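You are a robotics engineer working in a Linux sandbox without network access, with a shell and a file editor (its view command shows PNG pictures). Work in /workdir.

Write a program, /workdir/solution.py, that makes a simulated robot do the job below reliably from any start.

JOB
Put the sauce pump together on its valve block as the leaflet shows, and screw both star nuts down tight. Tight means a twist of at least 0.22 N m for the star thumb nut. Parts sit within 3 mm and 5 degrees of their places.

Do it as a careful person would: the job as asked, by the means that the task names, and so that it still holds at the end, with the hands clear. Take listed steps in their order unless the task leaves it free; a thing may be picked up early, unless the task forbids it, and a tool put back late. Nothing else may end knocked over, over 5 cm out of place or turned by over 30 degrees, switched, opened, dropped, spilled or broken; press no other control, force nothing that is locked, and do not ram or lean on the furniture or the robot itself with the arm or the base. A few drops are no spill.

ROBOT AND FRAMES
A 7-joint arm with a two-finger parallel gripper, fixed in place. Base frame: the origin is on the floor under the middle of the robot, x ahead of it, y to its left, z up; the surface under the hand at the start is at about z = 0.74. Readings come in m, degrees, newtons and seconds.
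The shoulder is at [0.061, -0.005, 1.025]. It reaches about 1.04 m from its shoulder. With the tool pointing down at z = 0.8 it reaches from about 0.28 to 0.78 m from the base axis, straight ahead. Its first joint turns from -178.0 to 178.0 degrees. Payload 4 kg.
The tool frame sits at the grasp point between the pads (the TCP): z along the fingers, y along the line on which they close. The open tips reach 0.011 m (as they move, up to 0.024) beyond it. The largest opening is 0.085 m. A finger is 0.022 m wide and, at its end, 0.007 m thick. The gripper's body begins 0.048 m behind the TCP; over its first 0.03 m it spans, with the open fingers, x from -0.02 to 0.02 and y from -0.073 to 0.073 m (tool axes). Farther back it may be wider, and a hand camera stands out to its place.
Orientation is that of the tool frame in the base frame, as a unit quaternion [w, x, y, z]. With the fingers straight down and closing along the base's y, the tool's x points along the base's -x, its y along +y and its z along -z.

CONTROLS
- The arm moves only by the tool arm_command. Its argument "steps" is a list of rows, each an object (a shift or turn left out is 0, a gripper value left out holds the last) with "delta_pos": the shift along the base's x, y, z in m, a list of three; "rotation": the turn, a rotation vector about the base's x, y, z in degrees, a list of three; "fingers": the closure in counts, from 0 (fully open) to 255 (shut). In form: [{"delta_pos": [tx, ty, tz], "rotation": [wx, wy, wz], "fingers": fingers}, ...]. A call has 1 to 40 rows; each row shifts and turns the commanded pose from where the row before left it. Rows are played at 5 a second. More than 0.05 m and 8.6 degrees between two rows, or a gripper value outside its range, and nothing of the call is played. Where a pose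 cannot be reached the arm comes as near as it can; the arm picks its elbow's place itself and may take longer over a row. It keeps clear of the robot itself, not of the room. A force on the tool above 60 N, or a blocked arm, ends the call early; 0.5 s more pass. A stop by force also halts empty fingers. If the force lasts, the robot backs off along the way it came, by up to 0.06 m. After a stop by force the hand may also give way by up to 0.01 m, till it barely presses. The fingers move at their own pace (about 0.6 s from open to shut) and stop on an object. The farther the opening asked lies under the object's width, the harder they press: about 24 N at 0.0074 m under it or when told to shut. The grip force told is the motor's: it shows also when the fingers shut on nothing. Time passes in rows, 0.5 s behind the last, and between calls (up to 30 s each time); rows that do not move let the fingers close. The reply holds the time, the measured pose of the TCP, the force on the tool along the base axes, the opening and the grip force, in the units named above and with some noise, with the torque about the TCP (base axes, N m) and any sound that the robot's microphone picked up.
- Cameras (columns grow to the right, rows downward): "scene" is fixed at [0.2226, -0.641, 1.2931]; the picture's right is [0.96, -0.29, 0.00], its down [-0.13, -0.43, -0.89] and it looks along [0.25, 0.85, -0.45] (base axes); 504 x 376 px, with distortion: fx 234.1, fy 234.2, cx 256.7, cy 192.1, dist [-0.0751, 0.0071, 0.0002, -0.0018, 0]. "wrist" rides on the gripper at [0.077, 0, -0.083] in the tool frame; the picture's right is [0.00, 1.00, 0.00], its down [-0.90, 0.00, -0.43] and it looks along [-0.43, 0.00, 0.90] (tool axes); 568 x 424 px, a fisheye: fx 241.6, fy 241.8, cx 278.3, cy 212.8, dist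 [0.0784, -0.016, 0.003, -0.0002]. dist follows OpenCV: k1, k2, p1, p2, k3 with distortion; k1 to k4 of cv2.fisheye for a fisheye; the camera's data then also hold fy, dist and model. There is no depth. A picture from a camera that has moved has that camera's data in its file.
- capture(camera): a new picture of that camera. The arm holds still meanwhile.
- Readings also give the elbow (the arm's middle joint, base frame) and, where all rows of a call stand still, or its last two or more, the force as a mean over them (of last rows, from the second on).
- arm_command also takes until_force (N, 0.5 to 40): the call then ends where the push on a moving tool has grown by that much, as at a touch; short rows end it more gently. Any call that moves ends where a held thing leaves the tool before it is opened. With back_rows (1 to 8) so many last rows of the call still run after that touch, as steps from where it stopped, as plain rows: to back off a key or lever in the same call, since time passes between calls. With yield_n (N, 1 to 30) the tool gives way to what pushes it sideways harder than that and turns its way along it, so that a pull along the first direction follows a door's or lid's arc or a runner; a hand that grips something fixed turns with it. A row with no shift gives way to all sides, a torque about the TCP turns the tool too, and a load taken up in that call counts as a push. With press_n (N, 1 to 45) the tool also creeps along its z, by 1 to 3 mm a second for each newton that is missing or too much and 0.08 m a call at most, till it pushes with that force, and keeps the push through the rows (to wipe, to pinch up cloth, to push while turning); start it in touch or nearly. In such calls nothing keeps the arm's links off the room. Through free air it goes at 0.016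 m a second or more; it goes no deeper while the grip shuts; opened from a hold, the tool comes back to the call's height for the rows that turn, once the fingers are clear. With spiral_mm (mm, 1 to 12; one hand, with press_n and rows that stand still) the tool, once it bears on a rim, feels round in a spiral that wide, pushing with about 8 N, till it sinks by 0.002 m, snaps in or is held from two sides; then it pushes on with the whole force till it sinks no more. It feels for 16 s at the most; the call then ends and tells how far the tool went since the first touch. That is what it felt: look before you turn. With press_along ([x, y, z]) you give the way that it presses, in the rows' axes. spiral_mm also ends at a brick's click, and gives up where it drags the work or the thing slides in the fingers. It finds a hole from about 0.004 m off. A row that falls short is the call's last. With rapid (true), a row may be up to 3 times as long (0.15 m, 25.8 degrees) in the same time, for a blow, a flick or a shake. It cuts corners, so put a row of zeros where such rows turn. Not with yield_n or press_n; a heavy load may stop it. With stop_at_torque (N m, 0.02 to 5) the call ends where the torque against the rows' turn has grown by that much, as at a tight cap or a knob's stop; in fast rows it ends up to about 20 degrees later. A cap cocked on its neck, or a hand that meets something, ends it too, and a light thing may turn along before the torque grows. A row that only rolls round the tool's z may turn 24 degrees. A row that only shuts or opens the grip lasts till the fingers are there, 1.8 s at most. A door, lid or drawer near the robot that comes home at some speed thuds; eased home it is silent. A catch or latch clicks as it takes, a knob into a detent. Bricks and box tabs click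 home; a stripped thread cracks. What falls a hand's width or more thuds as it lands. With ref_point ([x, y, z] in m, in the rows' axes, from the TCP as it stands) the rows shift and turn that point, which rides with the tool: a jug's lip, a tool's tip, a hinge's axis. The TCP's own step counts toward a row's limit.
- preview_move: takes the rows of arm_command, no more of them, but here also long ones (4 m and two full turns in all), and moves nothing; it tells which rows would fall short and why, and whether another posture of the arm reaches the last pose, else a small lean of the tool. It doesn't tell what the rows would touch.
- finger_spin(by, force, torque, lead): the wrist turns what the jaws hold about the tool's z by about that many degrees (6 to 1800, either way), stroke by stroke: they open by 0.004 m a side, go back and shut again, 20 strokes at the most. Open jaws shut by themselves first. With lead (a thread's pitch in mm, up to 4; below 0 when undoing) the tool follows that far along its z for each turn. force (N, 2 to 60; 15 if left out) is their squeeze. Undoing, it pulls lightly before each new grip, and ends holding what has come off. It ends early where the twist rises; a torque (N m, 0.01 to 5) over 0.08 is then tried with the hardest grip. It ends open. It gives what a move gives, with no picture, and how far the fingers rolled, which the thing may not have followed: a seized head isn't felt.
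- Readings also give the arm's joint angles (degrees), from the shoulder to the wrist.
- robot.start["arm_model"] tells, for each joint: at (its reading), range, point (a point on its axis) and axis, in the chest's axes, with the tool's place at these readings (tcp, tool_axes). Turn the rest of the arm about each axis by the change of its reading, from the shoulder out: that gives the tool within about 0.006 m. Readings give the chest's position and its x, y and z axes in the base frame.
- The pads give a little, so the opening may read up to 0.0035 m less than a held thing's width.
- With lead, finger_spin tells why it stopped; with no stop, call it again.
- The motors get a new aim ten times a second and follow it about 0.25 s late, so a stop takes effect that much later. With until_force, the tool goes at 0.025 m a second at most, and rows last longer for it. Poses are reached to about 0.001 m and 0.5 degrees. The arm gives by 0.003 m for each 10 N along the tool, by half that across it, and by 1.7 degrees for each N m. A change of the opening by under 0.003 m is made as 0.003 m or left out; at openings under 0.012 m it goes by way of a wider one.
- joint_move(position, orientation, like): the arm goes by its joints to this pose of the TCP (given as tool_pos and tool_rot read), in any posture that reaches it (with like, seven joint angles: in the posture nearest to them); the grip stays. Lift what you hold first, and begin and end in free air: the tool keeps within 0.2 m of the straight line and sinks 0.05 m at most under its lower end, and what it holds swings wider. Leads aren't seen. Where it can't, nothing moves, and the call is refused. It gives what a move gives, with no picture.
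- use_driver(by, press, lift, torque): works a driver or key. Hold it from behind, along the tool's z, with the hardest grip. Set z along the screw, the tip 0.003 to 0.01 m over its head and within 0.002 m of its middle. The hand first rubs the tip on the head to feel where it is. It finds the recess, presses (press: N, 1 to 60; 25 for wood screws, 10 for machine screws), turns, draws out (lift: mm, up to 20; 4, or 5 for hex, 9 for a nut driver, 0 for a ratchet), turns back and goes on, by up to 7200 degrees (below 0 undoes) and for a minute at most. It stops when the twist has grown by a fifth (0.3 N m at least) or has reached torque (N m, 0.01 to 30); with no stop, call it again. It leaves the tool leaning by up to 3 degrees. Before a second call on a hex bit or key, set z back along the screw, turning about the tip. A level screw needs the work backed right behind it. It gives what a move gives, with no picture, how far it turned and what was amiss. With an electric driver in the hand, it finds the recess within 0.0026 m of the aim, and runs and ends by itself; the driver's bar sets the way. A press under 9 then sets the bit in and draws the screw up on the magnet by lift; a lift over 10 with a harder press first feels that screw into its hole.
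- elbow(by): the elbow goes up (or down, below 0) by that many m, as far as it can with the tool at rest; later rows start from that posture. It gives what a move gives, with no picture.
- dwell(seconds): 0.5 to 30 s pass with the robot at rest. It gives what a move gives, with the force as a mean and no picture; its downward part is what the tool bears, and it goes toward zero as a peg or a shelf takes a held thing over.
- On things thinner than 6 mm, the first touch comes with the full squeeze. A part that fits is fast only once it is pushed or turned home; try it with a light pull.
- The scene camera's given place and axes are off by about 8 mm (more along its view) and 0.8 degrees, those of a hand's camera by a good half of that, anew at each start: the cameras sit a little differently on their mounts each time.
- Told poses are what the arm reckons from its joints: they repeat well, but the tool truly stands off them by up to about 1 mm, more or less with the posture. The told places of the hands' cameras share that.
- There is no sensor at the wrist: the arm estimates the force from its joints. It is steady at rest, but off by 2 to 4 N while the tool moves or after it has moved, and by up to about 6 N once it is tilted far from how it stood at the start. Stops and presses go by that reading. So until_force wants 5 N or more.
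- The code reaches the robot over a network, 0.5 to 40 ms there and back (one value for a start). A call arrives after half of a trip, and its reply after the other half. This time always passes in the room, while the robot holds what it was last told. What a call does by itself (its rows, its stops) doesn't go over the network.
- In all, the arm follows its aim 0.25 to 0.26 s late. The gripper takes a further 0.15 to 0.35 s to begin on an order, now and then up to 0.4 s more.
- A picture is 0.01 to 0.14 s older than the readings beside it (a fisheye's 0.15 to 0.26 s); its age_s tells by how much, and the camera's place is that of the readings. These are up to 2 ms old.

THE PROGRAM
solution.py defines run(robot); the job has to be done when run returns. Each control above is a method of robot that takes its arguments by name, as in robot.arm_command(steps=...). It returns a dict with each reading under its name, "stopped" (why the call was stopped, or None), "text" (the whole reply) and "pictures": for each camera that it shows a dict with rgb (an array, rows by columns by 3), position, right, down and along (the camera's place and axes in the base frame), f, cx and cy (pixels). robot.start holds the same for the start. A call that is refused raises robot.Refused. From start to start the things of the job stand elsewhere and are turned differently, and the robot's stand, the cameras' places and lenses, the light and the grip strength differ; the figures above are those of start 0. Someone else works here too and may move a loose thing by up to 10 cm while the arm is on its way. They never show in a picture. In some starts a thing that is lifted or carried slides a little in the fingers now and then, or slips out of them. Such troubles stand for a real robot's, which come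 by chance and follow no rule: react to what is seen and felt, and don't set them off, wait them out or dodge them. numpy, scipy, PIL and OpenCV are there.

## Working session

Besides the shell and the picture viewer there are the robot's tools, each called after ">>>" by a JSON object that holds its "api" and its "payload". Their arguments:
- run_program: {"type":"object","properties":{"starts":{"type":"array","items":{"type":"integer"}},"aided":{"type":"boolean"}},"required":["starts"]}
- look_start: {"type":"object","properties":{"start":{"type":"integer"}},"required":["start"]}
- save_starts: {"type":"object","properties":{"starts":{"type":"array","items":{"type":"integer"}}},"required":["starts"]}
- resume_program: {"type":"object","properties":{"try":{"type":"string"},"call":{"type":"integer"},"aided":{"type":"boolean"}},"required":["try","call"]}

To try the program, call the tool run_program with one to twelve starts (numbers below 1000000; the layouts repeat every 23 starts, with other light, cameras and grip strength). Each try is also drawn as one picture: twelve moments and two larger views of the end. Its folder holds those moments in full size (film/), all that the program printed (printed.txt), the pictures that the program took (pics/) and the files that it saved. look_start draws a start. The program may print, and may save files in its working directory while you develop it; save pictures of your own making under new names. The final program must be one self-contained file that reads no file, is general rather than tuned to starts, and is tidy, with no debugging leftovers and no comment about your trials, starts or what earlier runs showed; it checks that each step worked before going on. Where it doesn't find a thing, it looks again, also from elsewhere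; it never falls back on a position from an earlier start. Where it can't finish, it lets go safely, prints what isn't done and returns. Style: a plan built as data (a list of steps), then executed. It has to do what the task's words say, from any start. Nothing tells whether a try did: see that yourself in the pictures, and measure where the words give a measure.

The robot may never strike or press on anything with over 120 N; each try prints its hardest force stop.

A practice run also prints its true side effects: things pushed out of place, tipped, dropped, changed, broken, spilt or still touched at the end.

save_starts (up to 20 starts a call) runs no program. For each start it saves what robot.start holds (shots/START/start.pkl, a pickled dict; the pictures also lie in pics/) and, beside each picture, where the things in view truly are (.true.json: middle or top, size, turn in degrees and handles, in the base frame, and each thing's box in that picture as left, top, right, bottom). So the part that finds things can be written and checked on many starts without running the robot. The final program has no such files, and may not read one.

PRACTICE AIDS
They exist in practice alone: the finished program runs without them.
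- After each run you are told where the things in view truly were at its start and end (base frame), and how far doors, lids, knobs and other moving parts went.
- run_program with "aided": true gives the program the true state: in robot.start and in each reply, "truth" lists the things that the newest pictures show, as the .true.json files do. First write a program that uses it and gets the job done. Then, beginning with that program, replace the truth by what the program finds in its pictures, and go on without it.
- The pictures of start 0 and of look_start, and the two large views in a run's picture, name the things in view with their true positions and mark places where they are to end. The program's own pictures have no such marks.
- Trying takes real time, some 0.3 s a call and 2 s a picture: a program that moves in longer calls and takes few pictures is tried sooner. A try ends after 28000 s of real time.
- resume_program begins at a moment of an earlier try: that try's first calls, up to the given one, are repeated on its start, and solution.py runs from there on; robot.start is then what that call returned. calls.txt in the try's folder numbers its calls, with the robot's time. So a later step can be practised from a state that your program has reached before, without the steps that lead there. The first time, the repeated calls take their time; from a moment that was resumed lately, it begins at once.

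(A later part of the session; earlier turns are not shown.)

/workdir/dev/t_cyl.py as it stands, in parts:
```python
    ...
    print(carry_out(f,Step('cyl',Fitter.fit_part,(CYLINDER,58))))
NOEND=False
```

```bash
cd /workdir && cat src/i_job.py
```

```text
# ---------------------------------------------------------------- the work

def note(*words):  # DEV
    if NOW[0]: print('%6.1f' % NOW[0].reply['time_s'], *words)  # DEV
NOW = [None]  # DEV
def mm(v): return (np.asarray(v) * 1000).round(1)  # DEV
def tw(t): return '%.1f %.1f %.1f/%.1f %.1f %.1f |' % (*mm(t[:3]), *np.degrees(t[3:]))  # DEV
def true(kind, pose, R=np.eye(3)):  # DEV
    T = [t for t in getattr(NOW[0], 'truth', None) or [] if t['name'] == kind.name]  # DEV
    if not T: return ''  # DEV
    t = min(T, key=lambda t: np.linalg.norm(t['centre'] - pose.p))  # DEV
    return 'TRUE %.1f %.1f %.1f tilt %s (%.0f)' % (*mm((t['centre'] - pose.p) @ R), t.get('tilt'), angle(pose.axis, Z))  # DEV


class Fitter:
    """Finds, fetches and fits the parts."""

    def __init__(self, robot):
        self.arm = Arm(robot)
        self.scene = self.grasp = None
        self.sweeps, self.failures = 0, []
        NOW[0] = self.arm  # DEV

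    def planner(self, part):
        return Planner(self.arm, self.scene, part, self.failures)

    # ---- moving

    def headroom(self):
        """A function that tells how far the tool, with what it holds, could safely sink from a pose on the way."""
        if not self.scene:
            return lambda pose: pose.p[2] - TABLE - 0.3
        points = np.vstack(hand_points(round(self.arm.opening, 3)))[::2]
        if self.grasp:
            points = np.vstack([points, self.grasp.held.out(self.grasp.kind.shape.specks)])
        relief = self.scene.relief()

        def room(pose):
            placed = pose.out(points)
            return min(relief.gap(placed, 0.025).min() - 0.02, placed[:, 2].min() - TABLE - 0.105)
        return room

    def move(self, poses, opening=None, **options):
        """Runs through the poses and makes sure that a held part is still there; False if stopped early."""
        arrived = self.arm.play(poses, opening, **options)
        if not arrived: note('   stop', 'lag %.1f' % (self.arm.lag() * 1000), (self.arm.stopped or '')[:200], self.arm.reply['ft_force'])  # DEV
        if self.grasp and (self.arm.opening < self.grasp.width - 7 * MM or 'left the tool' in (self.arm.stopped or '')):
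            self.lose_part()
        return arrived

    def lose_part(self):
        part, self.grasp = self.grasp.part, None
        self.scene.forget(part)
        raise Trouble(f'the {part.kind.name} left the fingers')

    def travel(self, goal, opening=None):
        """Goes over everything to the goal and comes to rest there."""
        arm, headroom = self.arm, self.headroom()
        if self.move(arm.route(goal, headroom) + [goal] * 2, opening):
            return
        if arm.stopped and 'force' in arm.stopped:
            raise Trouble('the hand met something on its way')
        start, end = (arm.chain.within_reach(Pose([*pose.p[:2], TABLE + 0.37], pose.R)) for pose in (arm.pose, goal))
        note('   repose', arm.joints, arm.chain.inverse([goal])[0][0].round())  # DEV
        self.move(between(arm.aim, start))
        arm.repose(end)
        if not self.move(arm.route(goal, headroom) + [goal] * 2):
            self.failures.append(goal)
            raise Trouble('the arm did not reach its goal')

    def lower(self, goal, past=0.0):
        """Goes slowly to the goal and so far past it, or to a touch; tells how far above the goal the tool is."""
        arm = self.arm
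        target = goal.nudged(arm.trim()).shifted(-past * Z)
        for _ in range(5):
            before = arm.pose.p[2]
            arrived = self.move(between(arm.aim, target, 4 * MM), until_force=6)
            if arrived or min(arm.pose.p[2] - goal.p[2], before - arm.pose.p[2]) < 1.5 * MM:
                break
        return arm.pose.p[2] - goal.p[2]

    def let_go(self, opening):
        """Opens the fingers and lifts them over the part's top."""
        grasp, self.grasp = self.grasp, None
        grasp.part.in_hand = False
        self.scene.map_ground()
        self.arm.grip(opening)
        self.rise((self.arm.pose @ grasp.held).out(grasp.kind.shape.specks)[:, 2].max() + 0.02)

    def rise(self, height):
        """Lifts the hand straight up until the fingertips are at that height."""
        lowest = self.arm.aim.out(hand_points(round(self.arm.opening, 3))[0])[:, 2].min()
        goal = self.arm.aim.shifted(max(height - lowest, 0) * Z)
        poses = [self.arm.chain.within_reach(pose) for pose in between(self.arm.aim, goal, 0.02)]
        self.move(poses + poses[-1:] * 2)

    # ---- looking

    def look(self, pose, opening=None):
        self.travel(pose, opening)
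        return self.arm.picture()

    def vantage(self, pose):
        """The pose, raised and tilted as needed for a look from there."""
        return self.arm.chain.within_reach(pose.shifted(max(-self.headroom()(pose), 0) * Z))

    def look_down(self, place, side):
        """A picture from above the place, with the camera so many degrees round from the far side."""
        chain = self.arm.chain
        out = chain.outward(place)
        over = chain.shoulder + out * np.clip((place - chain.shoulder) @ out, 0.27, 0.85)
        return self.look(self.vantage(Pose([*over[:2], TABLE], pointing_down(heading(out) + side))), Arm.WIDEST)

    def sweep(self):
        """Pictures of the whole table from two arcs round the shoulder, each time from other places."""
        chain, stations, shift = self.arm.chain, [], (0, 1, -1)[self.sweeps % 3]
        self.sweeps += 1
        for arc, (radius, side, lean, pitch) in enumerate([(0.68, 90, 15, 20), (0.38, -90, 0, 30)]):
            for bearing in np.arange(-120, 121, pitch) + shift * pitch / 3:
                out = turn(Z, bearing) @ X
                R = turn(np.cross(out, Z), lean) @ pointing_down(bearing + side + 35 * shift)
                stations.append((arc, bearing, Pose([*(chain.shoulder + radius * out)[:2], TABLE + 0.3], R)))
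        views, last = [self.arm.picture()], (0, -180)
        table = np.float32(self.scene.outline if self.scene else [self.arm.pose.p[:2]])
        while True:
            green = cv2.erode(np.uint8(views[-1].tints['green'] > 0.5), np.ones((5, 5)))
            seen = views[-1].onto(np.argwhere(green[::4, ::4])[:, ::-1] * 4, TABLE)[:, :2]
            table = cv2.convexHull(np.float32(np.vstack([table, seen[np.linalg.norm(seen, axis=1) < 1.1]])))[:, 0]
            due = [station for station in stations if cv2.pointPolygonTest(table, station[2].p[:2].tolist(), True) > -0.06]
            if not due:
                return views
            last = min(due, key=lambda station: (station[0] != last[0], abs(station[1] - last[1])))
            stations.remove(last)
            views.append(self.look(last[2], Arm.WIDEST))

    def survey(self):
        """Finds everything on the table afresh, and takes a closer look at what is doubtful."""
        views = self.sweep()
        if self.scene:
            self.scene.parts = self.scene.built
            self.scene.find_fixtures(views)
        else:
            self.scene = Scene(views, self.arm.mount)
            block = self.scene.block.pose
            out = heading(self.arm.chain.outward(block.p))
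            close = [self.look(Pose(block.out(np.array([x, 0, 0.19])), pointing_down(out + side)))
                     for x, side in ((-0.03, -120), (0.03, -40), (-0.03, 40), (0.03, 120))]
            note('before', tw(self.arm.mount.error.twist_from(Pose())), mm(block.p), heading(block.R[:, 0]))  # DEV
            self.scene.calibrate(views + close)
            views += close
            note('after ', tw(self.arm.mount.error.twist_from(Pose())), mm(self.scene.block.pose.p), heading(self.scene.block.pose.R[:, 0]))  # DEV
        self.scene.complete(views)
        if self.scene.lacking():
            self.scene.complete(self.sweep())
        note('survey', ' '.join('%s %.2f' % (p.kind.name.split()[-1], p.score) for p in self.scene.loose()))  # DEV
        for part in self.scene.loose():
            if part.score < 0.5 and part in self.scene.parts:
                self.look_round(part.pose.p)

    def look_round(self, place):
        """Looks at a place from three sides and brings the list of the parts there up to date."""
        scene, first = self.scene, math.copysign(100, -self.arm.joints[6])
        views = [self.look_down(place, side) for side in (first, 0, -first)]
        for part in scene.loose(near=place):
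            found = scene.shows(part, views)
            if found and found.score < 0.45:
                scene.forget(part)
            elif found and found.score > part.score:
                part.pose, part.score, part.views = found.pose, found.score, found.views
        scene.complete(views, place)
        note('round', mm(place), ' '.join('%s %.2f tilt %.0f' % (p.kind.name.split()[-1], p.score, angle(p.pose.axis, Z)) for p in scene.loose(near=place)), 'lacking', scene.lacking())  # DEV

    def watch(self, part, view):
        """Updates the part from a new view; Trouble if it or a neighbour is no longer where it was."""
        for other in self.scene.loose(near=part.pose.p, within=0.15):
            found = self.scene.shows(other, [view], 0.6)
            if found and (other is part or found.score < 0.4): note('   watch', other.kind.name, other is part, '%.2f (%.2f)' % (found.score, other.score), tw(found.pose.twist_from(other.pose)), true(other.kind, found.pose))  # DEV
            if found and found.score < (0.5 if other is part else 0.25) * other.score:
                self.scene.forget(other)
                raise Trouble(f'the {other.kind.name} is no longer where it was', other.pose.p)
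            if found and other is part:
                part.pose, part.views = found.pose, found.views

    # ---- fetching

    def choose(self, kind, seat):
        """The best grasp of any loose part of the kind; failing that, of a part that is in the way of one."""
        parts, grasps = sorted(self.scene.loose([kind]), key=lambda part: not part.standing), []
        for part in parts:
            if part.standing or not grasps:
                grasps += filter(None, [self.planner(part).grasp(seat)])
        for part in parts if not grasps else ():
            neighbours = [other for other in self.scene.loose(near=part.pose.p, within=0.07) if other is not part]
            for other in sorted(neighbours, key=lambda other: np.linalg.norm(other.skin - part.pose.p, axis=1).min()):
                grasps = grasps or list(filter(None, [self.planner(other).grasp(None)]))
        if not grasps:
            stuck = next((part for part in parts if self.shove(part)), parts[0] if parts else None)
            for part in parts:
                self.scene.forget(part)
            raise Trouble(f'no {kind.name} lay so that the hand could take it', stuck and stuck.pose.p)
        return min(grasps, key=lambda grasp: grasp.cost)

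    def shove(self, part):
        """Pushes a part out of a tight place with the shut fingers; tells whether it found a way to."""
        arm, path = self.arm, self.planner(part).shove()
        if path:
            start, end = path
            note('shove', part.kind.name, mm(start.p), mm(end.p - start.p), 'slant %.0f' % angle(start.axis, -Z))  # DEV
            self.failures.append(start)
            self.watch(part, self.look(start.shifted((part.skin[:, 2].max() + 0.06 - start.p[2]) * Z), 0))
            if self.lower(start) < 3 * MM:
                self.move(between(arm.aim, end, 4 * MM), until_force=9)
                part.pose = part.pose.shifted(arm.aim.p - start.p)
                self.move([arm.aim.shifted(-5 * MM * unit(end.p - start.p))])
            self.rise(TABLE + 0.11)
        return bool(path)

    def close_in(self, grasp, seat):
        """Brings the hand just above the part while watching it; gives the grasp as planned from there."""
        arm, part = self.arm, grasp.part
        stand = self.vantage(grasp.tool.shifted(-0.1 * grasp.tool.axis))
        for _ in range(5):
            note('grasp', part.kind.name, mm(part.pose.p), 'tilt %.0f cost %.1f slant %.0f grip %d open %.0f' % (angle(part.pose.axis, Z), grasp.cost, angle(grasp.tool.axis, -Z), part.kind.grips.index(grasp.grip), grasp.opening * 1000))  # DEV
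            self.watch(part, self.look(stand, grasp.opening))
            grasp = self.planner(part).grasp(seat)
            if not grasp:
                raise Trouble(f'there is no room to take the {part.kind.name}', part.pose.p)
            lowest = grasp.tool.out(hand_points(round(grasp.opening, 3))[0])[:, 2].min()
            stand = grasp.tool.shifted(max(part.skin[:, 2].max() + 0.012 - lowest, 0.03) * Z)
            if np.linalg.norm(stand.p - arm.aim.p) < 8 * MM and np.linalg.norm(stand.twist_from(arm.aim)[3:]) < 0.3:
                self.move(between(arm.aim, stand), grasp.opening)
                return grasp
        raise Trouble(f'the {part.kind.name} did not stay in place', part.pose.p)

    def take(self, grasp):
        """Comes down round the part, closes on it, sees how it sits between the pads and lifts it."""
        arm, kind, part = self.arm, grasp.kind, grasp.part
        self.failures.append(grasp.tool)
        if self.lower(grasp.tool, grasp.grip.sink * MM) > 2.8 * MM:
            raise Trouble(f'the fingers met something on the way to the {kind.name}', part.pose.p)
        arm.grip(grasp.width - kind.squeeze * MM)
        note('   closed %.1f' % (arm.opening * 1000), arm.squeeze, 'off', tw(arm.pose.twist_from(grasp.tool)))  # DEV
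        if not -7 * MM < arm.opening - grasp.width < 5.5 * MM:
            self.scene.forget(part)
            raise Trouble(f'the fingers did not close on the {kind.name}', part.pose.p)
        view = arm.picture()
        seen = grasp.at(view.tool @ grasp.held.shifted(view.tool.into(grasp.tool.p) * [1, 0, 1]))
        prior = latitude((1, 0.5, 0.25), (kind.roll, 0.5, 5 if kind is NUT else 0.5), view.tool.R)
        fit([seen], [prior], [view], (2, 1.5, 1, 1), [self.scene.block])
        note('   taken %.2f' % agreement(seen, [view])[0][0], tw((view.tool.inverse() @ seen.pose).twist_from(grasp.held)), true(kind, seen.pose, view.tool.R))  # DEV
        grasp.held, part.in_hand, self.grasp = view.tool.inverse() @ seen.pose, True, grasp
        lifted = arm.aim.shifted(0.03 * Z)
        self.move(between(arm.aim, lifted, 0.01) + [lifted] * 2)
        self.check_hold(arm.picture())
        self.failures.pop()

    def check_hold(self, view):
        """Follows the part if it has slid or turned between the pads; tells whether it has by much."""
        grasp, tool, others = self.grasp, view.tool, [self.scene.block] + self.scene.built
        start, down = tool @ grasp.held, unit(tool.R[2] * [-1, 0, -1])
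        falling = tool.R @ np.stack([np.cross(Y, down), Y, down], 1)
        found = []
        for tilts, sideways, leeway in (((0,), (0,), 0.3), (range(-48, 49, 4), range(-12, 13, 2), 3)):
            steps = np.array([(x, 0, z) for x in sideways for z in range(-8, 21)]) * MM
            tries = []
            for tilt in (0,) if grasp.kind is BALL else tilts:
                pose = tool @ Pose(0.015 * Z, turn(Y, tilt)) @ Pose(-0.015 * Z) @ grasp.held
                odds = abs(tilt) / 160 + np.abs(steps) @ [10, 0, 8]
                scores = agreement(grasp.at(pose), [view], others, steps @ falling.T)[0] - odds
                tries.append((scores.max(), odds[scores.argmax()], pose.shifted(falling @ steps[scores.argmax()])))
            _, odds, pose = max(tries, key=lambda entry: entry[0])
            seen, prior = grasp.at(pose), latitude((leeway / 3, 0.1, 1), (grasp.kind.roll, leeway, 0.3), falling)
            fit([seen], [prior], [view], (2, 1.5, 1, 1), others)
            self.scene.judge(seen, [view], others)
            found.append((seen.score - min(odds, 0.1) - 0.04 * leeway, seen))
        note('   hold', *['%.2f %s' % (t.score, tw((tool.inverse() @ t.pose).twist_from(grasp.held))) for _, t in found], 'AB'[int(found[1][0] > found[0][0])], true(grasp.kind, start, tool.R))  # DEV
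        seen = max(found, key=lambda entry: entry[0])[1]
        held = tool.inverse() @ seen.pose
        in_view = agreement(grasp.at(start), [view], others)[1] > 150
        if not grasp.kind.squeeze and in_view and (seen.score < 0.3 or held.p[2] > tip_depth(grasp.width) + 2 * MM):
            self.lose_part()
        if seen.score < 0.3:
            return False
        grasp.held = Pose(held.p, FLIP) if grasp.kind is BALL else held
        return np.abs(seen.pose.out(grasp.kind.shape.specks) - start.out(grasp.kind.shape.specks)).max() > 3 * MM

    # ---- putting down and putting in

    def set_aside(self):
        """Sets the held part down on a bare place, upright if the hand can."""
        grasp, part = self.grasp, self.grasp.part
        for _ in range(3):
            placing = self.planner(part).riddance(grasp)
            if not placing.goal:
                raise Trouble(f'there is no place to set the {part.kind.name} down')
            note('aside', part.kind.name, mm(placing.goal.p), 'tilt %.0f drop %.1f' % (angle(placing.goal.axis, Z), placing.drop * 1000))  # DEV
            if not self.check_hold(self.look(placing.goal.shifted((0.035 + placing.drop) * Z) @ grasp.held.inverse())):
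                break
        tool = placing.goal @ grasp.held.inverse()
        self.move(between(self.arm.aim, tool.shifted((0.015 + placing.drop) * Z)))
        left = self.lower(tool, 3 * MM)
        note('   down', tw(self.arm.pose.twist_from(tool)))  # DEV
        part.pose, part.views = placing.goal, ()
        self.let_go(grasp.opening)
        if abs(placing.goal.axis[2]) < 0.99 or left > 4 * MM:
            self.scene.forget(part)
            self.look_round(part.pose.p)

    def locate_seat(self, x, goal, view):
        """The goal, corrected by where this view shows the block or the cylinder that a piston goes into."""
        scene, held = self.scene, self.grasp.at(view.tool @ self.grasp.held)
        block, others = Thing(BLOCK, scene.block.pose), [held] + scene.things[1:]
        fit([block], [latitude((0.5, 0.5, 0.5), (0.1, 0.1, 0.1))], [view], (1.5, 1, 1), others)
        note('   block', tw(block.pose.twist_from(scene.block.pose)), '%.2f %.0f' % (agreement(block, [view], others)[0][0], agreement(block, [view], others)[1]))  # DEV
        seen = block.pose @ scene.block.pose.inverse() @ goal
        if held.kind is PISTON:
            cylinder = Thing(CYLINDER, scene.seated(CYLINDER, x).pose)
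            fit([cylinder], [latitude((0.4, 0.4, 0.2), (0.1, 0.1, 0.1))], [view], (1.5, 1, 1), [held, block])
            note('   mate', mm(cylinder.pose.p - goal.p))  # DEV
            seen.p[:2] = cylinder.pose.out(0.035 * Z)[:2]
        return Pose(seen.p, turn(Z, math.degrees(seen.twist_from(goal)[5])) @ goal.R)

    def push_home(self, tool):
        """Lowers the held part until the tool is at that pose, feeling round if it catches; tells whether it got there."""
        arm, kind = self.arm, self.grasp.kind
        self.move(between(arm.aim, tool.shifted((kind.lead_in + 15) * MM * Z)))
        for height in (9, 3) if kind.lead_in else ():
            self.move(between(arm.aim, tool.nudged(arm.trim()).shifted((kind.lead_in + height) * MM * Z), 3 * MM))
        left = self.lower(tool, kind.press * MM)
        note('   left', tw(arm.pose.twist_from(tool)), arm.reply['ft_force'], arm.reply['wrist_torque'])  # DEV
        for _ in range(2):
            if left > 2.5 * MM and kind.lead_in and kind is not NUT:
                self.move([arm.aim] * 2, press_n=8, press_along=[0, 0, -1], spiral_mm=3)
                note('   spiral', tw(arm.pose.twist_from(tool)), arm.stopped)  # DEV
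                arm.aim = arm.pose
                left = self.lower(Pose([*arm.aim.p[:2], tool.p[2]], arm.aim.R), kind.press * MM)
                note('   left %.1f' % (left * 1000))  # DEV
        return left < (2.5 if kind.lead_in else 5) * MM

    def put_in(self, x):
        """Takes the held part to its seat; False if it is held too badly for that or won't go in."""
        grasp, kind, part = self.grasp, self.grasp.kind, self.grasp.part
        seat = self.scene.seat(kind, x)
        for _ in range(4):
            placing = self.planner(part).seating(grasp, seat)
            if not placing.goal:
                return False
            over = (placing.drop + (kind.lead_in + 15) * MM) * Z
            aside = -0.08 * self.arm.chain.outward(seat.p) if kind is YOKE else 0
            note('seat', kind.name, 'cost %.1f drop %.1f' % (placing.cost, placing.drop * 1000))  # DEV
            view = self.look(placing.goal.shifted(over + aside) @ grasp.held.inverse())
            if self.check_hold(view):
                continue
            tool = self.locate_seat(x, placing.goal, view).shifted(placing.drop * Z) @ grasp.held.inverse()
            if self.push_home(tool):
                part.pose, part.views, part.seat = placing.goal, (), x
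                return True
            self.failures.append(tool)
            self.move(between(self.arm.aim, self.arm.aim.shifted(0.012 * Z)))
        return False

    def tamp(self, ring, opening):
        """Tips a ring that lies askew into its bore, by bringing the fingertips down to the block's top."""
        tool = Pose([*ring.pose.p[:2], TABLE + BLOCK_TOP * MM + tip_depth(opening)],
                    pointing_down(heading(self.arm.aim.R[:, 0])))
        self.move(between(self.arm.aim, tool.shifted(0.02 * Z), 0.02), opening)
        left = self.lower(tool)
        note('   tamped %.1f' % (left * 1000))  # DEV
        self.rise(ring.pose.p[2] + 0.03)
        self.arm.grip(0.05)

    def confirm(self, part):
        """Checks by a picture, if need be from other sides too, that the part sits in its place; gives it as seen."""
        seen = self.scene.sighting(part, [self.arm.picture()])
        for opening in (32 * MM, 26 * MM, 35 * MM) if part.kind is RING else ():
            if 0.15 < seen.score < RING_FLAT:
                self.tamp(part, opening)
                seen = self.scene.sighting(part, [self.arm.picture()])
        for side in (-80, 80):
            if seen.score < part.kind.sure:
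                seen = self.scene.sighting(part, [self.look_down(part.pose.p, side)])
        if seen.score < part.kind.sure:
            self.scene.forget(part)
            raise Trouble(f'the {part.kind.name} is not in its place', part.pose.p)
        return seen

    def fit_part(self, kind, x):
        """Brings one part of the kind to its seat, x mm along the block."""
        scene = self.scene
        for _ in range(7):
            if scene.seated(kind, x):
                return
            if not self.grasp:
                grasp = self.choose(kind, scene.seat(kind, x))
                self.take(self.close_in(grasp, scene.seat(kind, x) if grasp.kind is kind else None))
            part = self.grasp.part
            if part.kind is not kind or not self.put_in(x):
                self.set_aside()
            elif kind is NUT:
                self.spin(part, 720)
            else:
                self.let_go(self.grasp.release)
                seen = self.confirm(part)
                if kind is CYLINDER:
                    part.pose = Pose([*seen.pose.out(0.035 * Z)[:2], part.pose.p[2]], part.pose.R)
        raise Trouble(f'the {kind.name} would not go into its place')

    # ---- screwing

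    def straddle(self, nut):
        """Brings the open fingers round a nut on its stud."""
        arm, grip = self.arm, NUT.grips[0]
        if np.linalg.norm((arm.aim.p - nut.pose.p)[:2]) > 4 * MM or not 0.04 < arm.opening < 0.06:
            self.rise(nut.pose.p[2] + 0.025)
            side = heading(arm.chain.outward(nut.pose.p)) - 60
            self.travel(Pose(nut.pose.p + 0.055 * Z, pointing_down(side)), 0.048)
        reach = tip_depth(grip.width * MM) + (grip.point[2] - grip.depth) * MM
        if self.lower(Pose(nut.pose.p + reach * Z, pointing_down(heading(arm.aim.R[:, 0])))) > 4 * MM:
            raise Trouble('the fingers did not get round the nut')

    def pull(self, nut):
        """Pulls lightly on a nut that turns idly: it then takes the thread, or comes off to be put on again."""
        arm, grip = self.arm, NUT.grips[0]
        self.straddle(nut)
        arm.grip((grip.width - NUT.squeeze) * MM)
        held = Pose(arm.pose.into(nut.pose.p), FLIP @ turn(Z, 30 if arm.opening < 0.031 else 0))
        if self.move(between(arm.aim, arm.aim.shifted(0.03 * Z), 3 * MM), until_force=9):
            self.grasp, nut.seat, nut.in_hand = Grasp(nut, grip, arm.pose, held, 0, 0.048), None, True
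            self.scene.map_ground()
        else:
            arm.grip(0.048)
            self.leave(nut)

    def leave(self, nut):
        """Lifts the open fingers off the nut, and sees that it is on its stud and how high."""
        self.rise(nut.pose.p[2] + 0.03)
        height = self.confirm(nut).pose.p[2]
        if height > nut.pose.p[2] + 3 * MM:
            nut.pose.p[2] = height
        self.scene.map_ground()

    def spin(self, nut, degrees, force=15):
        """Turns the nut on by that much or till it is tight, then sees that it is there; tells whether it is tight."""
        arm, tight = self.arm, False
        while degrees > 10 and not tight:
            if not self.grasp:
                self.straddle(nut)
            self.grasp, nut.in_hand = None, False
            arm.call('finger_spin', by=min(degrees, 1800), force=force, torque=TIGHT, lead=PITCH)
            arm.aim, rolled, tight = arm.pose, arm.reply['fingers rolled'], 'torque asked' in (arm.stopped or '')
            degrees -= max(rolled, 100)
            nut.pose.p[2] = max(nut.pose.p[2] - rolled / 360 * PITCH * MM, TABLE + NUT_DOWN * MM)
            note('   spin', rolled, arm.stopped, mm(arm.pose.p - nut.pose.p - 0.0198 * Z), arm.joints[6], 'open %.0f' % (arm.opening * 1000))  # DEV
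        self.leave(nut)
        return tight

    def gap_under(self, x):
        """How many mm the nut on that stud still is above the yoke; it is put on first if it is not there."""
        self.fit_part(NUT, x)
        return (self.scene.seated(NUT, x).pose.p[2] - TABLE) / MM - NUT_DOWN

    def run_down(self, x):
        """Screws the nut on till it almost bears: tightened alone, it would tip the yoke."""
        for _ in range(3):
            gap = self.gap_under(x)
            if gap < 1.4 or self.spin(self.scene.seated(NUT, x), 360 * (gap - 0.7) / PITCH):
                return
        raise Trouble('the nut did not go down its stud')

    def tighten(self, x):
        """Twists the nut on that stud tight."""
        self.run_down(x)
        if not self.spin(self.scene.seated(NUT, x), 1500, 40):
            self.pull(self.scene.seated(NUT, x))
            raise Trouble('the nut did not get tight')
        if self.gap_under(x) > 3:
            raise Trouble('the nut is tight, but not down on the yoke')

    # ---- after a trouble, and at the end

    def recover(self, place):
        """Lifts an empty hand clear, and finds again what has gone from its place."""
        arm, scene = self.arm, self.scene
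        if self.grasp or not scene:
            return
        place = arm.pose.p if place is None else place
        arm.grip(min(arm.opening + 0.012, Arm.WIDEST))
        self.rise(TABLE + 0.11)
        self.look_round(place)
        if scene.lacking() and 0.03 < np.linalg.norm((place - scene.block.pose.p)[:2]) < 0.3:
            self.look_round(scene.block.pose.p)
        if scene.lacking():
            self.survey()

    def stand_clear(self):
        """Sets down whatever is held, and lifts the hand clear of everything."""
        if self.grasp:
            self.set_aside()
        self.rise(TABLE + 0.25)


@dataclass
class Step:
    what: str
    action: callable
    arguments: tuple = ()


SURVEY = Step('find the block and the parts', Fitter.survey)
STAND_CLEAR = Step('take the hand clear', Fitter.stand_clear)
PLAN = [
    SURVEY,
    *(Step(f'fit the {kind.name} at {x} mm along the block', Fitter.fit_part, (kind, x))
      for kind in LEAFLET_ORDER for x in kind.places),
    *(Step(f'screw down the nut at {x} mm', Fitter.run_down, (x,)) for x in STUDS[::-1]),
    *(Step(f'tighten the nut at {x} mm', Fitter.tighten, (x,)) for x in STUDS * 2),
    STAND_CLEAR,
]


def carry_out(fitter, step, attempts=8):
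    """Does the step, trying again after troubles; tells whether it is done."""
    place = None
    for attempt in range(attempts):
        try:
            if attempt:
                fitter.recover(place)
            step.action(fitter, *step.arguments)
            return True
        except Trouble as trouble:
            print(f'{step.what}: {trouble}')
            place = trouble.place
    return False


def run(robot):
    fitter = Fitter(robot)
    for number, step in enumerate(PLAN):
        if not carry_out(fitter, step):
            print('Not done:', '; '.join(left.what for left in PLAN[number:] if left is not STAND_CLEAR))
            carry_out(fitter, STAND_CLEAR, 2)
            return
    print('The pump is put together and both nuts are tight.')
```

```bash
cd /workdir && cat src/a_head.py src/h_grasp.py src/g_arm.py
```

```text
import itertools
import math
from dataclasses import dataclass
from functools import cached_property, lru_cache

import cv2
import numpy as np
from scipy import fft
from scipy.spatial.transform import Rotation

MM = 0.001
X, Y, Z = np.eye(3)
TABLE = 0.74


class Trouble(Exception):
    """A step did not go as planned; `place` is where to look for what went wrong."""

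    def __init__(self, what, place=None):
        super().__init__(what)
        self.place = place


# ---------------------------------------------------------------- poses

def unit(v):
    v = np.asarray(v, float)
    return v / np.maximum(np.linalg.norm(v, axis=-1, keepdims=True), 1e-12)


def wrap(degrees):
    return (degrees + 180.0) % 360.0 - 180.0


def turn(axis, degrees):
    return Rotation.from_rotvec(unit(axis) * math.radians(degrees)).as_matrix()


def angle(a, b):
    return math.degrees(math.acos(np.clip(unit(a) @ unit(b), -1, 1)))


def swing(a, b):
    """The smallest rotation that takes direction a to direction b."""
    axis = np.cross(a, b)
    if np.linalg.norm(axis) < 1e-9:
        axis = np.cross(a, X if abs(unit(a)[0]) < 0.9 else Y)
    return turn(axis, angle(a, b))


def heading(v):
    return math.degrees(math.atan2(v[1], v[0]))


class Pose:
    """A rigid placement: position p and rotation matrix R."""

    def __init__(self, p=(0, 0, 0), R=np.eye(3)):
        self.p, self.R = np.array(p, float), np.array(R, float)

    def __matmul__(self, other):
        return Pose(self.p + self.R @ other.p, self.R @ other.R)

    def inverse(self):
        return Pose(-self.p @ self.R, self.R.T)

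    def out(self, points):
        return points @ self.R.T + self.p

    def into(self, points):
        return (points - self.p) @ self.R

    def shifted(self, by):
        return Pose(self.p + by, self.R)

    def nudged(self, twist):
        return Pose(self.p + twist[:3], Rotation.from_rotvec(twist[3:]).as_matrix() @ self.R)

    def twist_from(self, other):
        return np.r_[self.p - other.p, Rotation.from_matrix(self.R @ other.R.T).as_rotvec()]

    @property
    def axis(self):
        return self.R[:, 2]


# ---------------------------------------------------------------- choosing grasps

FLIP = np.diag([1.0, -1.0, -1.0])


@dataclass
class Grasp:
    """A part as the hand takes it: the tool's pose, and the part's pose in the tool's frame."""
    part: Thing
    grip: Grip
    tool: Pose
    held: Pose
    cost: float
    opening: float = 0.0

    @property
    def kind(self):
        return self.part.kind

    @property
    def width(self):
        return self.grip.width * MM

    @property
    def release(self):
        """The opening at which the fingers are clear of the part."""
        return (self.width if self.kind.squeeze else 2 * self.kind.shape.reach) + 10 * MM

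    def at(self, pose):
        """The part at that pose, shaped as it is between the fingers."""
        shape = self.kind.shape
        return Thing(self.kind, pose, form=None if self.kind.squeeze else Squashed(shape, self.width / shape.reach / 2))


@dataclass
class Placing:
    """Where a held part is to rest, and how far above that it has to be let go."""
    cost: float = math.inf
    goal: Pose = None
    drop: float = 0.0


def crowding(tool, opening, relief):
    """0 where the hand has ample room, more as it gets tight, and infinite where it would touch."""
    tips, body = (tool.out(points) for points in hand_points(round(opening, 3)))
    for cost, margin in ((0, 6 * MM), (1.5, 4 * MM), (4, 2 * MM)):
        if relief.gap(tips, margin).min() > 0.8 * MM and relief.gap(body, 2 * margin).min() > 2 * margin:
            return cost
    return math.inf


def candidates(part):
    """Every grasp of the part that comes from above, whether there is room for it or not."""
    kind, axis = part.kind, Z if part.kind is BALL else part.pose.axis
    frame = part.pose.R
    if not kind.repeat:
        level = unit(np.cross(Z, axis)) if abs(axis[2]) < 0.999 else unit(np.cross(axis, X))
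        frame = np.stack([np.cross(level, axis), level, axis], 1)
    leans = [turn(Y, lean) for lean in range(-56, 57, 8)]
    for grip in kind.grips:
        point = part.pose.p + frame @ grip.point * MM
        for spin, roll, aside in itertools.product(grip.spins, grip.rolls, {grip.aside, -grip.aside}):
            spun, rolled = frame @ turn(Z, spin), turn(X, roll)
            closing = axis * math.cos(math.radians(spin)) if grip.endwise else spun @ Y
            down = -axis * np.sign(axis[2]) if abs(axis[2]) > 0.85 else unit(closing * closing[2] - Z)
            for lean in leans if abs(closing[2]) < 0.65 else ():
                square = np.stack([np.cross(closing, down), closing, down], 1) @ lean
                slant = angle(square @ rolled @ Z, -Z)
                if slant > 58:
                    continue
                offset = np.array([aside, 0, grip.depth]) * MM - tip_depth(grip.width * MM) * Z
                held = Pose(point + square @ offset, square).inverse() @ Pose(part.pose.p, frame if kind.repeat else spun)
                if kind is BALL or (kind.reversible and held.axis[2] > 0):
                    held.R = FLIP if kind is BALL else held.R @ FLIP
                tool = Pose(point + square @ rolled @ offset, square @ rolled)
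                yield Grasp(part, grip, tool, held, grip.cost + abs(roll) / 2 + (slant / 14)**1.5)


class Planner:
    """Weighs grasps and placings by the room round the hand and the ease of the arm's posture."""

    def __init__(self, arm, scene, part, failures=()):
        self.arm, self.scene, self.part, self.failures = arm, scene, part, failures
        self.slack = float(part.in_hand)      # limits are less strict once the part is held
        self.wrist = arm.chain.inverse([arm.aim])[0][0, 6]
        self.crowded, self.relief = scene.relief(), scene.relief(without=part)

    def strain(self, tools, rise):
        """How awkward each pose is for the arm, which has to rise straight up from it."""
        chain = self.arm.chain
        q, room = chain.inverse(tools)
        room = np.minimum(room, chain.inverse([tool.shifted(rise * Z) for tool in tools])[1])
        joints = chain.forward(q)[2]
        forearm = joints[:, 3] + np.linspace(0, 1, 6)[:, None, None] * (joints[:, 5] - joints[:, 3])
        free = (room > 6) & (self.relief.gap(forearm, 0.05).min(0) > 0.05)
        costs = 4 * ramp(room, 30, 6)**2 + np.abs(q[:, 6] - self.wrist) / 150
        for failure in self.failures:
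            costs += [3 * (np.linalg.norm(tool.p - failure.p) < 0.02 and abs(tool.R[:, 1] @ failure.R[:, 1]) > 0.9
                           and tool.axis @ failure.axis > 0.98) for tool in tools]
        return np.where(free, costs, math.inf)

    def obscured(self, tool, points, screen):
        """The share of the points that a screen standing with the block would hide from the hand's camera."""
        block = self.scene.block.pose
        return screen.hides(block.into(points), block.into(tool.out(self.arm.mount.told.p))).mean()

    def placing(self, grasp, goals, drop, rise, opening):
        """The best of the goals for a part held like this."""
        tools, best = [goal @ grasp.held.inverse() for goal in goals], Placing()
        tips = hand_points(round(grasp.width, 3))[0]
        costs = self.strain(tools, rise) if tools else []
        for k in np.argsort(costs):
            if costs[k] >= best.cost:
                break
            above = max(1 * MM - self.relief.gap(tools[k].out(tips), 6 * MM).min(), 0)
            if above <= drop + (0.5 + 2.5 * self.slack) * MM:
                tool = tools[k].shifted(above * Z)
                body = goals[k].out(grasp.kind.shape.core)
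                body = np.vstack([body, body + (above + 0.02) * Z])
                cost = (costs[k] + 2 * max(above - drop, 0) / MM
                        + max(crowding(tool, gape, self.relief) for gape in (grasp.width, opening))
                        + 6 * self.obscured(tool.shifted(0.02 * Z), body, ROUND_STUDS))
                if cost < best.cost:
                    best = Placing(cost, goals[k], above)
        return best

    def seating(self, grasp, seat):
        kind = grasp.kind
        if seat is None or angle(grasp.held.axis, -Z) > kind.lean * (1 + 0.15 * self.slack):
            return Placing()
        goals = [seat @ Pose(R=turn(Z, spin)) for spin in range(0, 360, 180 if kind is YOKE else 15)]
        return self.placing(grasp, goals, kind.drop * MM, (kind.drop + kind.lead_in + 15) * MM, grasp.release)

    def room_over(self, height):
        """A map of how far each place is from the table's edge and from anything taller than that."""
        places = self.scene.plan.points(height)
        bare = self.scene.on_table(places, 0.03) & (self.relief.gap(places, 2 * MM) > 0)
        return cv2.distanceTransform(np.uint8(bare), cv2.DIST_L2, 5) * self.scene.plan.cell

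    @cached_property
    def spots(self):
        """Some bare places on the table within easy reach."""
        places, room = self.scene.plan.points(0), self.room_over(MM)
        reach = np.linalg.norm((places - self.arm.chain.shoulder)[..., :2], axis=2)
        merit = np.minimum(room, 0.09) - 0.03 * np.linalg.norm(places - self.scene.block.pose.p, axis=2)
        return self.scene.plan.peaks(np.where((room > 0.035) & (abs(reach - 0.48) < 0.15), merit, -1), 0.04, -0.5)[:4]

    def can_be_stood_up(self, lying):
        """Whether the hand could later take a part that lies like this at a slant."""
        down, level = -unit(lying.axis + 0.9 * Z), np.cross(Z, lying.axis)
        tool = Pose(lying.p - 0.035 * down, np.stack([np.cross(level, down), level, down], 1))
        return self.strain([tool], 0.045)[0] < 4 and crowding(tool, 0.05, self.relief) == 0

    def rests(self, rotations):
        """Poses in which the part, turned in those ways, would touch the table at a bare place."""
        goals = []
        for R in rotations:
            specks = self.part.shape.specks @ R.T
            goals += [Pose(p, R) for p in self.spots - Z * specks[:, 2].min()
                      if self.relief.gap(p + specks, 12 * MM).min() > -MM]
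        return goals

    def staging(self, grasp, upright, drop=1.5 * MM):
        """The best way to set the part down on the table, upright or on its side."""
        back = -grasp.held.R[2]
        up = Z if upright else unit(back * [1, 1, 0])
        can_lie = grasp.grip.lays and grasp.kind in (CYLINDER, PISTON, NUT)
        if angle(up, back) > 58.5 + 5 * self.slack or not (upright or can_lie):
            return Placing()
        goals = self.rests([turn(Z, yaw) @ swing(up, Z) for yaw in range(0, 360, 30)])
        if not upright:
            goals = [goal for goal in goals if self.can_be_stood_up(goal)] or goals
        return self.placing(grasp, goals, drop, 0.04, grasp.opening)

    def riddance(self, grasp):
        """A way to set the part down: upright, else on its side, else just as it hangs in the fingers."""
        for upright, drop in ((True, 1.5 * MM), (True, 6 * MM), (False, 6 * MM)):
            placing = self.staging(grasp, upright, drop)
            if placing.goal:
                return placing
        goals = self.rests([pointing_down(side) @ grasp.held.R for side in range(0, 360, 30)])
        return self.placing(grasp, goals, 0.025, 0.04, grasp.release)

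    def room_to_take(self, grasp):
        """How tight it is for the fingers to come down round the part and close; sets the opening for that."""
        best, swept = math.inf, crowding(grasp.tool, grasp.width, self.relief)
        for extra in (0, 8, 16, 26):
            opening = min(grasp.release + extra * MM, Arm.WIDEST)
            if swept < best:
                swept = max(swept, crowding(grasp.tool, opening, self.relief))
                cost = max(swept, crowding(grasp.tool, opening, self.crowded))
                if cost < best:
                    best, grasp.opening = cost, opening
        return best

    def grasp(self, seat):
        """The best grasp: one that takes the part to its seat, or else to a better place on the table."""
        grasps, best, least = list(candidates(self.part)), None, math.inf
        costs = np.array([grasp.cost for grasp in grasps]) + self.strain([grasp.tool for grasp in grasps], 0.045)
        onward = {}
        for k in np.argsort(costs):
            grasp = grasps[k]
            if costs[k] >= least:
                break
            key = (id(grasp.grip), *np.round(grasp.held.p / MM), *np.round(grasp.held.axis * 50))
            if costs[k] + onward.get(key, 0) >= least:
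                continue
            grasp.cost = costs[k] + self.room_to_take(grasp)
            if grasp.cost < least:
                grasp.cost += 4 * self.obscured(grasp.tool, self.part.pose.out(self.part.shape.core), ROUND_BLOCK)
            if grasp.cost < least and key not in onward:
                onward[key] = self.seating(grasp, seat).cost
                for upright, extra in ((True, 12), (False, 30)):
                    if onward[key] > extra:
                        onward[key] = min(onward[key], extra + self.staging(grasp, upright).cost)
            grasp.cost += onward.get(key, 0)
            if grasp.cost < least:
                best, least = grasp, grasp.cost
        return best

    def shove(self):
        """Poses between which the shut fingers can push the part to where it has more room; None if there are none."""
        middle, specks = self.part.pose.p, self.part.pose.out(self.part.shape.specks)
        low = specks[:, 2].min()
        room, best, least = self.room_over(low - TABLE + 2 * MM), None, math.inf
        for bearing in range(0, 360, 10):
            way = turn(Z, bearing) @ X
            slides = np.arange(0.02, 0.11, 0.01)[:, None] * way
            slides = slides[np.cumprod(self.relief.gap(specks + slides[:, None], -4 * MM).min(1) > -2 * MM) > 0]
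            merits = np.minimum(room[self.scene.plan.cells(middle + slides)], 0.06) - 0.1 * slides @ way
            if not len(slides) or merits.max() < room[self.scene.plan.cells(middle)]:
                continue
            slide, behind = slides[merits.argmax()], middle + way * (((specks - middle) @ way).min() - 0.02)
            for side, lean, lift in itertools.product(range(0, 360, 90), (0, -15, 15, -30, 30), (0.15, 0.45)):
                R = turn(way, lean) @ pointing_down(bearing + side)
                tip = [*behind[:2], low + 1.5 * MM + lift * (middle[2] - low) + abs(lean) * 0.15 * MM]
                path = [Pose(tip + share * (slide + 0.01 * way) - tip_depth(0) * R[:, 2], R) for share in (0, 0.5, 1)]
                cost = abs(lean) / 15 + lift - 200 * merits.max()
                if cost < least:
                    cost += max(crowding(tool, 0, self.relief) for tool in path) + crowding(path[0], 0, self.crowded)
                if cost < least:
                    cost += self.strain(path, 0.045).max()
                if cost < least:
                    best, least = (path[0], path[-1]), cost
        return best


# ---------------------------------------------------------------- the arm

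class Chain:
    """Forward and inverse kinematics from the robot's own arm model."""

    def __init__(self, start):
        model = start['arm_model']
        chest, frame = np.array(start['chest position']), np.array(start['chest axes'])
        self.at, self.limits = np.array(model['at']), np.array(model['range'])
        self.points = chest + np.array(model['point']) @ frame
        self.axes = unit(np.array(model['axis']) @ frame)
        self.tool = Pose(chest + np.array(model['tcp']) @ frame,
                         Rotation.from_matrix((np.array(model['tool_axes']) @ frame).T).as_matrix())
        self.shoulder = np.array([*self.points[0, :2], self.points[1, 2]])
        self.upper = np.linalg.norm(self.points[3] - self.points[1])
        self.fore = np.linalg.norm(self.points[5] - self.points[3])
        self.hand = np.linalg.norm(self.tool.p - self.points[5])

    def forward(self, q):
        """Tool positions and rotations, joint points and joint axes for rows of joint angles."""
        R, t = np.tile(np.eye(3), (len(q), 1, 1)), np.zeros((len(q), 3))
        points, axes = [], []
        for j in range(7):
            points.append(R @ self.points[j] + t)
            axes.append(R @ self.axes[j])
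            K = np.cross(np.eye(3), self.axes[j])
            a = np.radians(q[:, j] - self.at[j])[:, None, None]
            R = R @ (np.eye(3) + np.sin(a) * K + (1 - np.cos(a)) * (K @ K))
            t = points[-1] - R @ self.points[j]
        return R @ self.tool.p + t, R @ self.tool.R, np.stack(points, 1), np.stack(axes, 1)

    def span(self, bend):
        return math.sqrt(self.upper**2 + self.fore**2 + 2 * self.upper * self.fore * math.cos(math.radians(bend)))

    def inverse(self, poses):
        """Elbow-up joint angles for the poses, and how many degrees each stays off the joint limits."""
        p, R = np.array([pose.p for pose in poses]), np.array([pose.R for pose in poses])
        wrist = p - self.hand * R[:, :, 2] - self.shoulder
        cosine = ((wrist * wrist).sum(1) - self.upper**2 - self.fore**2) / (2 * self.upper * self.fore)
        bend = np.arccos(np.clip(cosine, -1, 1))
        q = np.zeros((len(p), 7))
        q[:, 0] = np.arctan2(wrist[:, 1], wrist[:, 0])
        q[:, 1] = (np.arctan2(np.hypot(wrist[:, 0], wrist[:, 1]), wrist[:, 2])
                   - np.arctan2(self.fore * np.sin(bend), self.upper + self.fore * np.cos(bend)))
        q[:, 3] = bend
        _, straight, _, axes = self.forward(np.degrees(q))
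        frame = np.stack([np.cross(axes[:, 4], axes[:, 5]), axes[:, 5], -axes[:, 4]], 2)
        rest = frame.transpose(0, 2, 1) @ R @ straight.transpose(0, 2, 1) @ frame
        q[:, 4] = -np.arctan2(rest[:, 1, 2], rest[:, 0, 2])
        q[:, 5] = np.arccos(np.clip(rest[:, 2, 2], -1, 1))
        q[:, 6] = -np.arctan2(rest[:, 2, 1], -rest[:, 2, 0])
        q = np.degrees(q)
        room = np.minimum(q - self.limits[:, 0], self.limits[:, 1] - q)
        room[:, 3] = np.minimum(room[:, 3] + 4, q[:, 3] - 10)
        room[:, 5] = np.minimum(room[:, 5], q[:, 5] - 8)
        return q, room.min(1)

    def within_reach(self, pose):
        """The pose, leaning towards the shoulder as far as the arm needs to take it."""
        for _ in range(70):
            if np.linalg.norm(pose.p - self.hand * pose.axis - self.shoulder) < self.span(22):
                break
            pose = Pose(pose.p, turn(np.cross(pose.axis, pose.p - self.shoulder), 1) @ pose.R)
        return pose

    def outward(self, point):
        return unit((point - self.shoulder) * [1, 1, 0])


def between(a, b, shift=0.045, degrees=8.0):
    """Poses from a (left out) to b, in steps no longer than given."""
    twist = b.twist_from(a)
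    n = max(1, math.ceil(np.linalg.norm(twist[:3]) / shift),
            math.ceil(math.degrees(np.linalg.norm(twist[3:])) / degrees))
    return [a.nudged(twist * k / n) for k in range(1, n + 1)]


def pointing_down(side):
    """The tool's rotation with the fingers down and the camera towards `side` (a heading in degrees)."""
    return turn(Z, side) @ np.diag([1.0, -1.0, -1.0])


class Arm:
    """Sends moves and keeps the commanded pose (`aim`) and the newest readings."""

    WIDEST = 0.0853

    def __init__(self, robot):
        self.robot, self.chain = robot, Chain(robot.start)
        self.read(robot.start)
        self.aim = self.pose
        self.mount = Mount(self.pose.inverse() @ told_pose(robot.start['pictures']['wrist']))

    def read(self, reply):
        w, x, y, z = reply['tool_rot']
        self.pose = Pose(reply['tool_pos'], Rotation.from_quat([x, y, z, w]).as_matrix())
        self.joints = np.array(reply['joint angles'], float)
        self.opening, self.squeeze = reply['opening'], reply['grip_force']
        self.stopped, self.reply = reply['stopped'], reply

    def call(self, control, **arguments):
        try:
            self.read(getattr(self.robot, control)(**arguments))
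        except self.robot.Refused as refusal:
            raise Trouble(f'{control} was refused: {refusal}')

    def counts(self, opening):
        return int(np.clip(round(255 * (1 - opening / self.WIDEST)), 0, 255))

    def play(self, poses, opening=None, **options):
        """Runs through the poses, one row each; tells whether it got to the last."""
        for first in range(0, len(poses), 40):
            path = [self.aim] + poses[first:first + 40]
            twists = [b.twist_from(a) for a, b in zip(path, path[1:])]
            rows = [{'delta_pos': t[:3].round(6).tolist(), 'rotation': np.degrees(t[3:]).round(4).tolist()}
                    for t in twists]
            if opening is not None and first == 0:
                rows[0]['fingers'] = self.counts(opening)
            self.call('arm_command', steps=rows, **options)
            self.aim = path[-1]
            if self.stopped or self.lag() > 8 * MM:
                way = unit(path[-1].p - path[0].p)
                straight = self.stopped and "on the row's line" in self.stopped and 'until_force' in options
                self.aim = self.aim.shifted(way * (way @ (self.pose.p - self.aim.p))) if straight else self.pose
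                return False
        return True

    def lag(self):
        twist = self.pose.twist_from(self.aim)
        return np.linalg.norm(twist[:3]) + 0.1 * np.linalg.norm(twist[3:])

    def grip(self, opening):
        self.play([self.aim], opening)

    def trim(self):
        """What has to be added to a commanded pose for the tool to stand there."""
        twist = self.aim.twist_from(self.pose)
        return np.r_[np.clip(twist[:3], -4 * MM, 4 * MM), np.clip(twist[3:], -0.015, 0.015)]

    def repose(self, goal):
        """Goes to the goal by the joints, into the elbow-up posture."""
        x, y, z, w = Rotation.from_matrix(goal.R).as_quat().tolist()
        self.call('joint_move', position=goal.p.tolist(), orientation=[w, x, y, z],
                  like=np.clip(self.chain.inverse([goal])[0][0], *self.chain.limits.T).tolist())
        self.aim = self.pose if self.stopped else goal
        return not self.stopped

    def route(self, goal, headroom):
        """Rows up, across as the joints would go, and down to the goal; headroom tells how far a pose could sink."""
        ends = np.array([self.joints, self.chain.inverse([goal])[0][0]])
        share = np.linspace(0, 1, 61)[:, None]
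        p, R, _, _ = self.chain.forward(ends[0] + share * (ends[1] - ends[0]))
        first, last = self.aim.twist_from(Pose(p[0], R[0])), goal.twist_from(Pose(p[-1], R[-1]))
        across = [Pose(*pair).nudged((1 - s) * first + s * last) for *pair, s in zip(p, R, share[:, 0])]
        level = max(pose.p[2] - headroom(pose) for pose in across[::2])
        heights = np.linspace(max(level, self.aim.p[2]), max(level, goal.p[2]), len(across))
        across = [Pose([*pose.p[:2], z], pose.R) for pose, z in zip(across, heights)]
        fine = between(self.aim, across[0], 0.01) + across + between(across[-1], goal, 0.01)
        fine = [self.aim] + [self.chain.within_reach(pose) for pose in fine[:-1]] + [goal]
        rows = [self.aim]
        for corner, beyond in zip(fine[1:], fine[2:] + [None]):
            bends = beyond is None or len(between(rows[-1], beyond)) > 1
            if bends or np.linalg.norm(np.cross(corner.p - rows[-1].p, unit(beyond.p - rows[-1].p))) > 3 * MM:
                rows += between(rows[-1], corner)
        return rows[1:]

    def picture(self):
        reply = self.robot.capture(camera='wrist')
        self.truth = reply.get('truth')  # DEV
        return View(reply['pictures']['wrist'], self.mount, self.pose, self.opening)
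```

```bash
cd /workdir && sed -i 's/^NOEND=False/NOEND=True/' dev/t_cyl.py && python3 dev/mkres.py runs/021_start53 dev/t_cyl.py && tail -12 solution.py | cut -c1-200
```

```text
    sc=Scene.__new__(Scene); sc.mount=f.arm.mount; o=np.float32(o); sc.outline=o; T=[Thing(K[k],Pose(p,R),0.6) for k,p,R in T]
    T[0].pose=Pose(np.array(n[7:10])*MM,turn(Z,n[10]))
    low,high=o.min(0),o.max(0); sc.plan,sc.fine=Grid(low-.03,high+.03,4*MM),Grid(low-.3,high+.3,2*MM)
    sc.block,sc.fixtures,sc.parts=T[0],T[:4],T[4:]; sc.map_ground(); f.scene=sc
    test(f)
def test(f):
    sc=f.scene; sc.parts=[p for p in sc.parts if p.kind in (PISTON,YOKE,NUT)]
    sc.parts+=[Thing(k,sc.seat(k,x),0.7,seat=x) for k in (BALL,RING,CYLINDER) for x in k.places if (k,x)!=(CYLINDER,58)]; sc.map_ground()
    if NOEND: CYLINDER.grips=CYLINDER.grips[:4]
    f.look_round(np.array([0.365,-0.513,0.76]))
    print(carry_out(f,Step('cyl',Fitter.fit_part,(CYLINDER,58))))
NOEND=True
```

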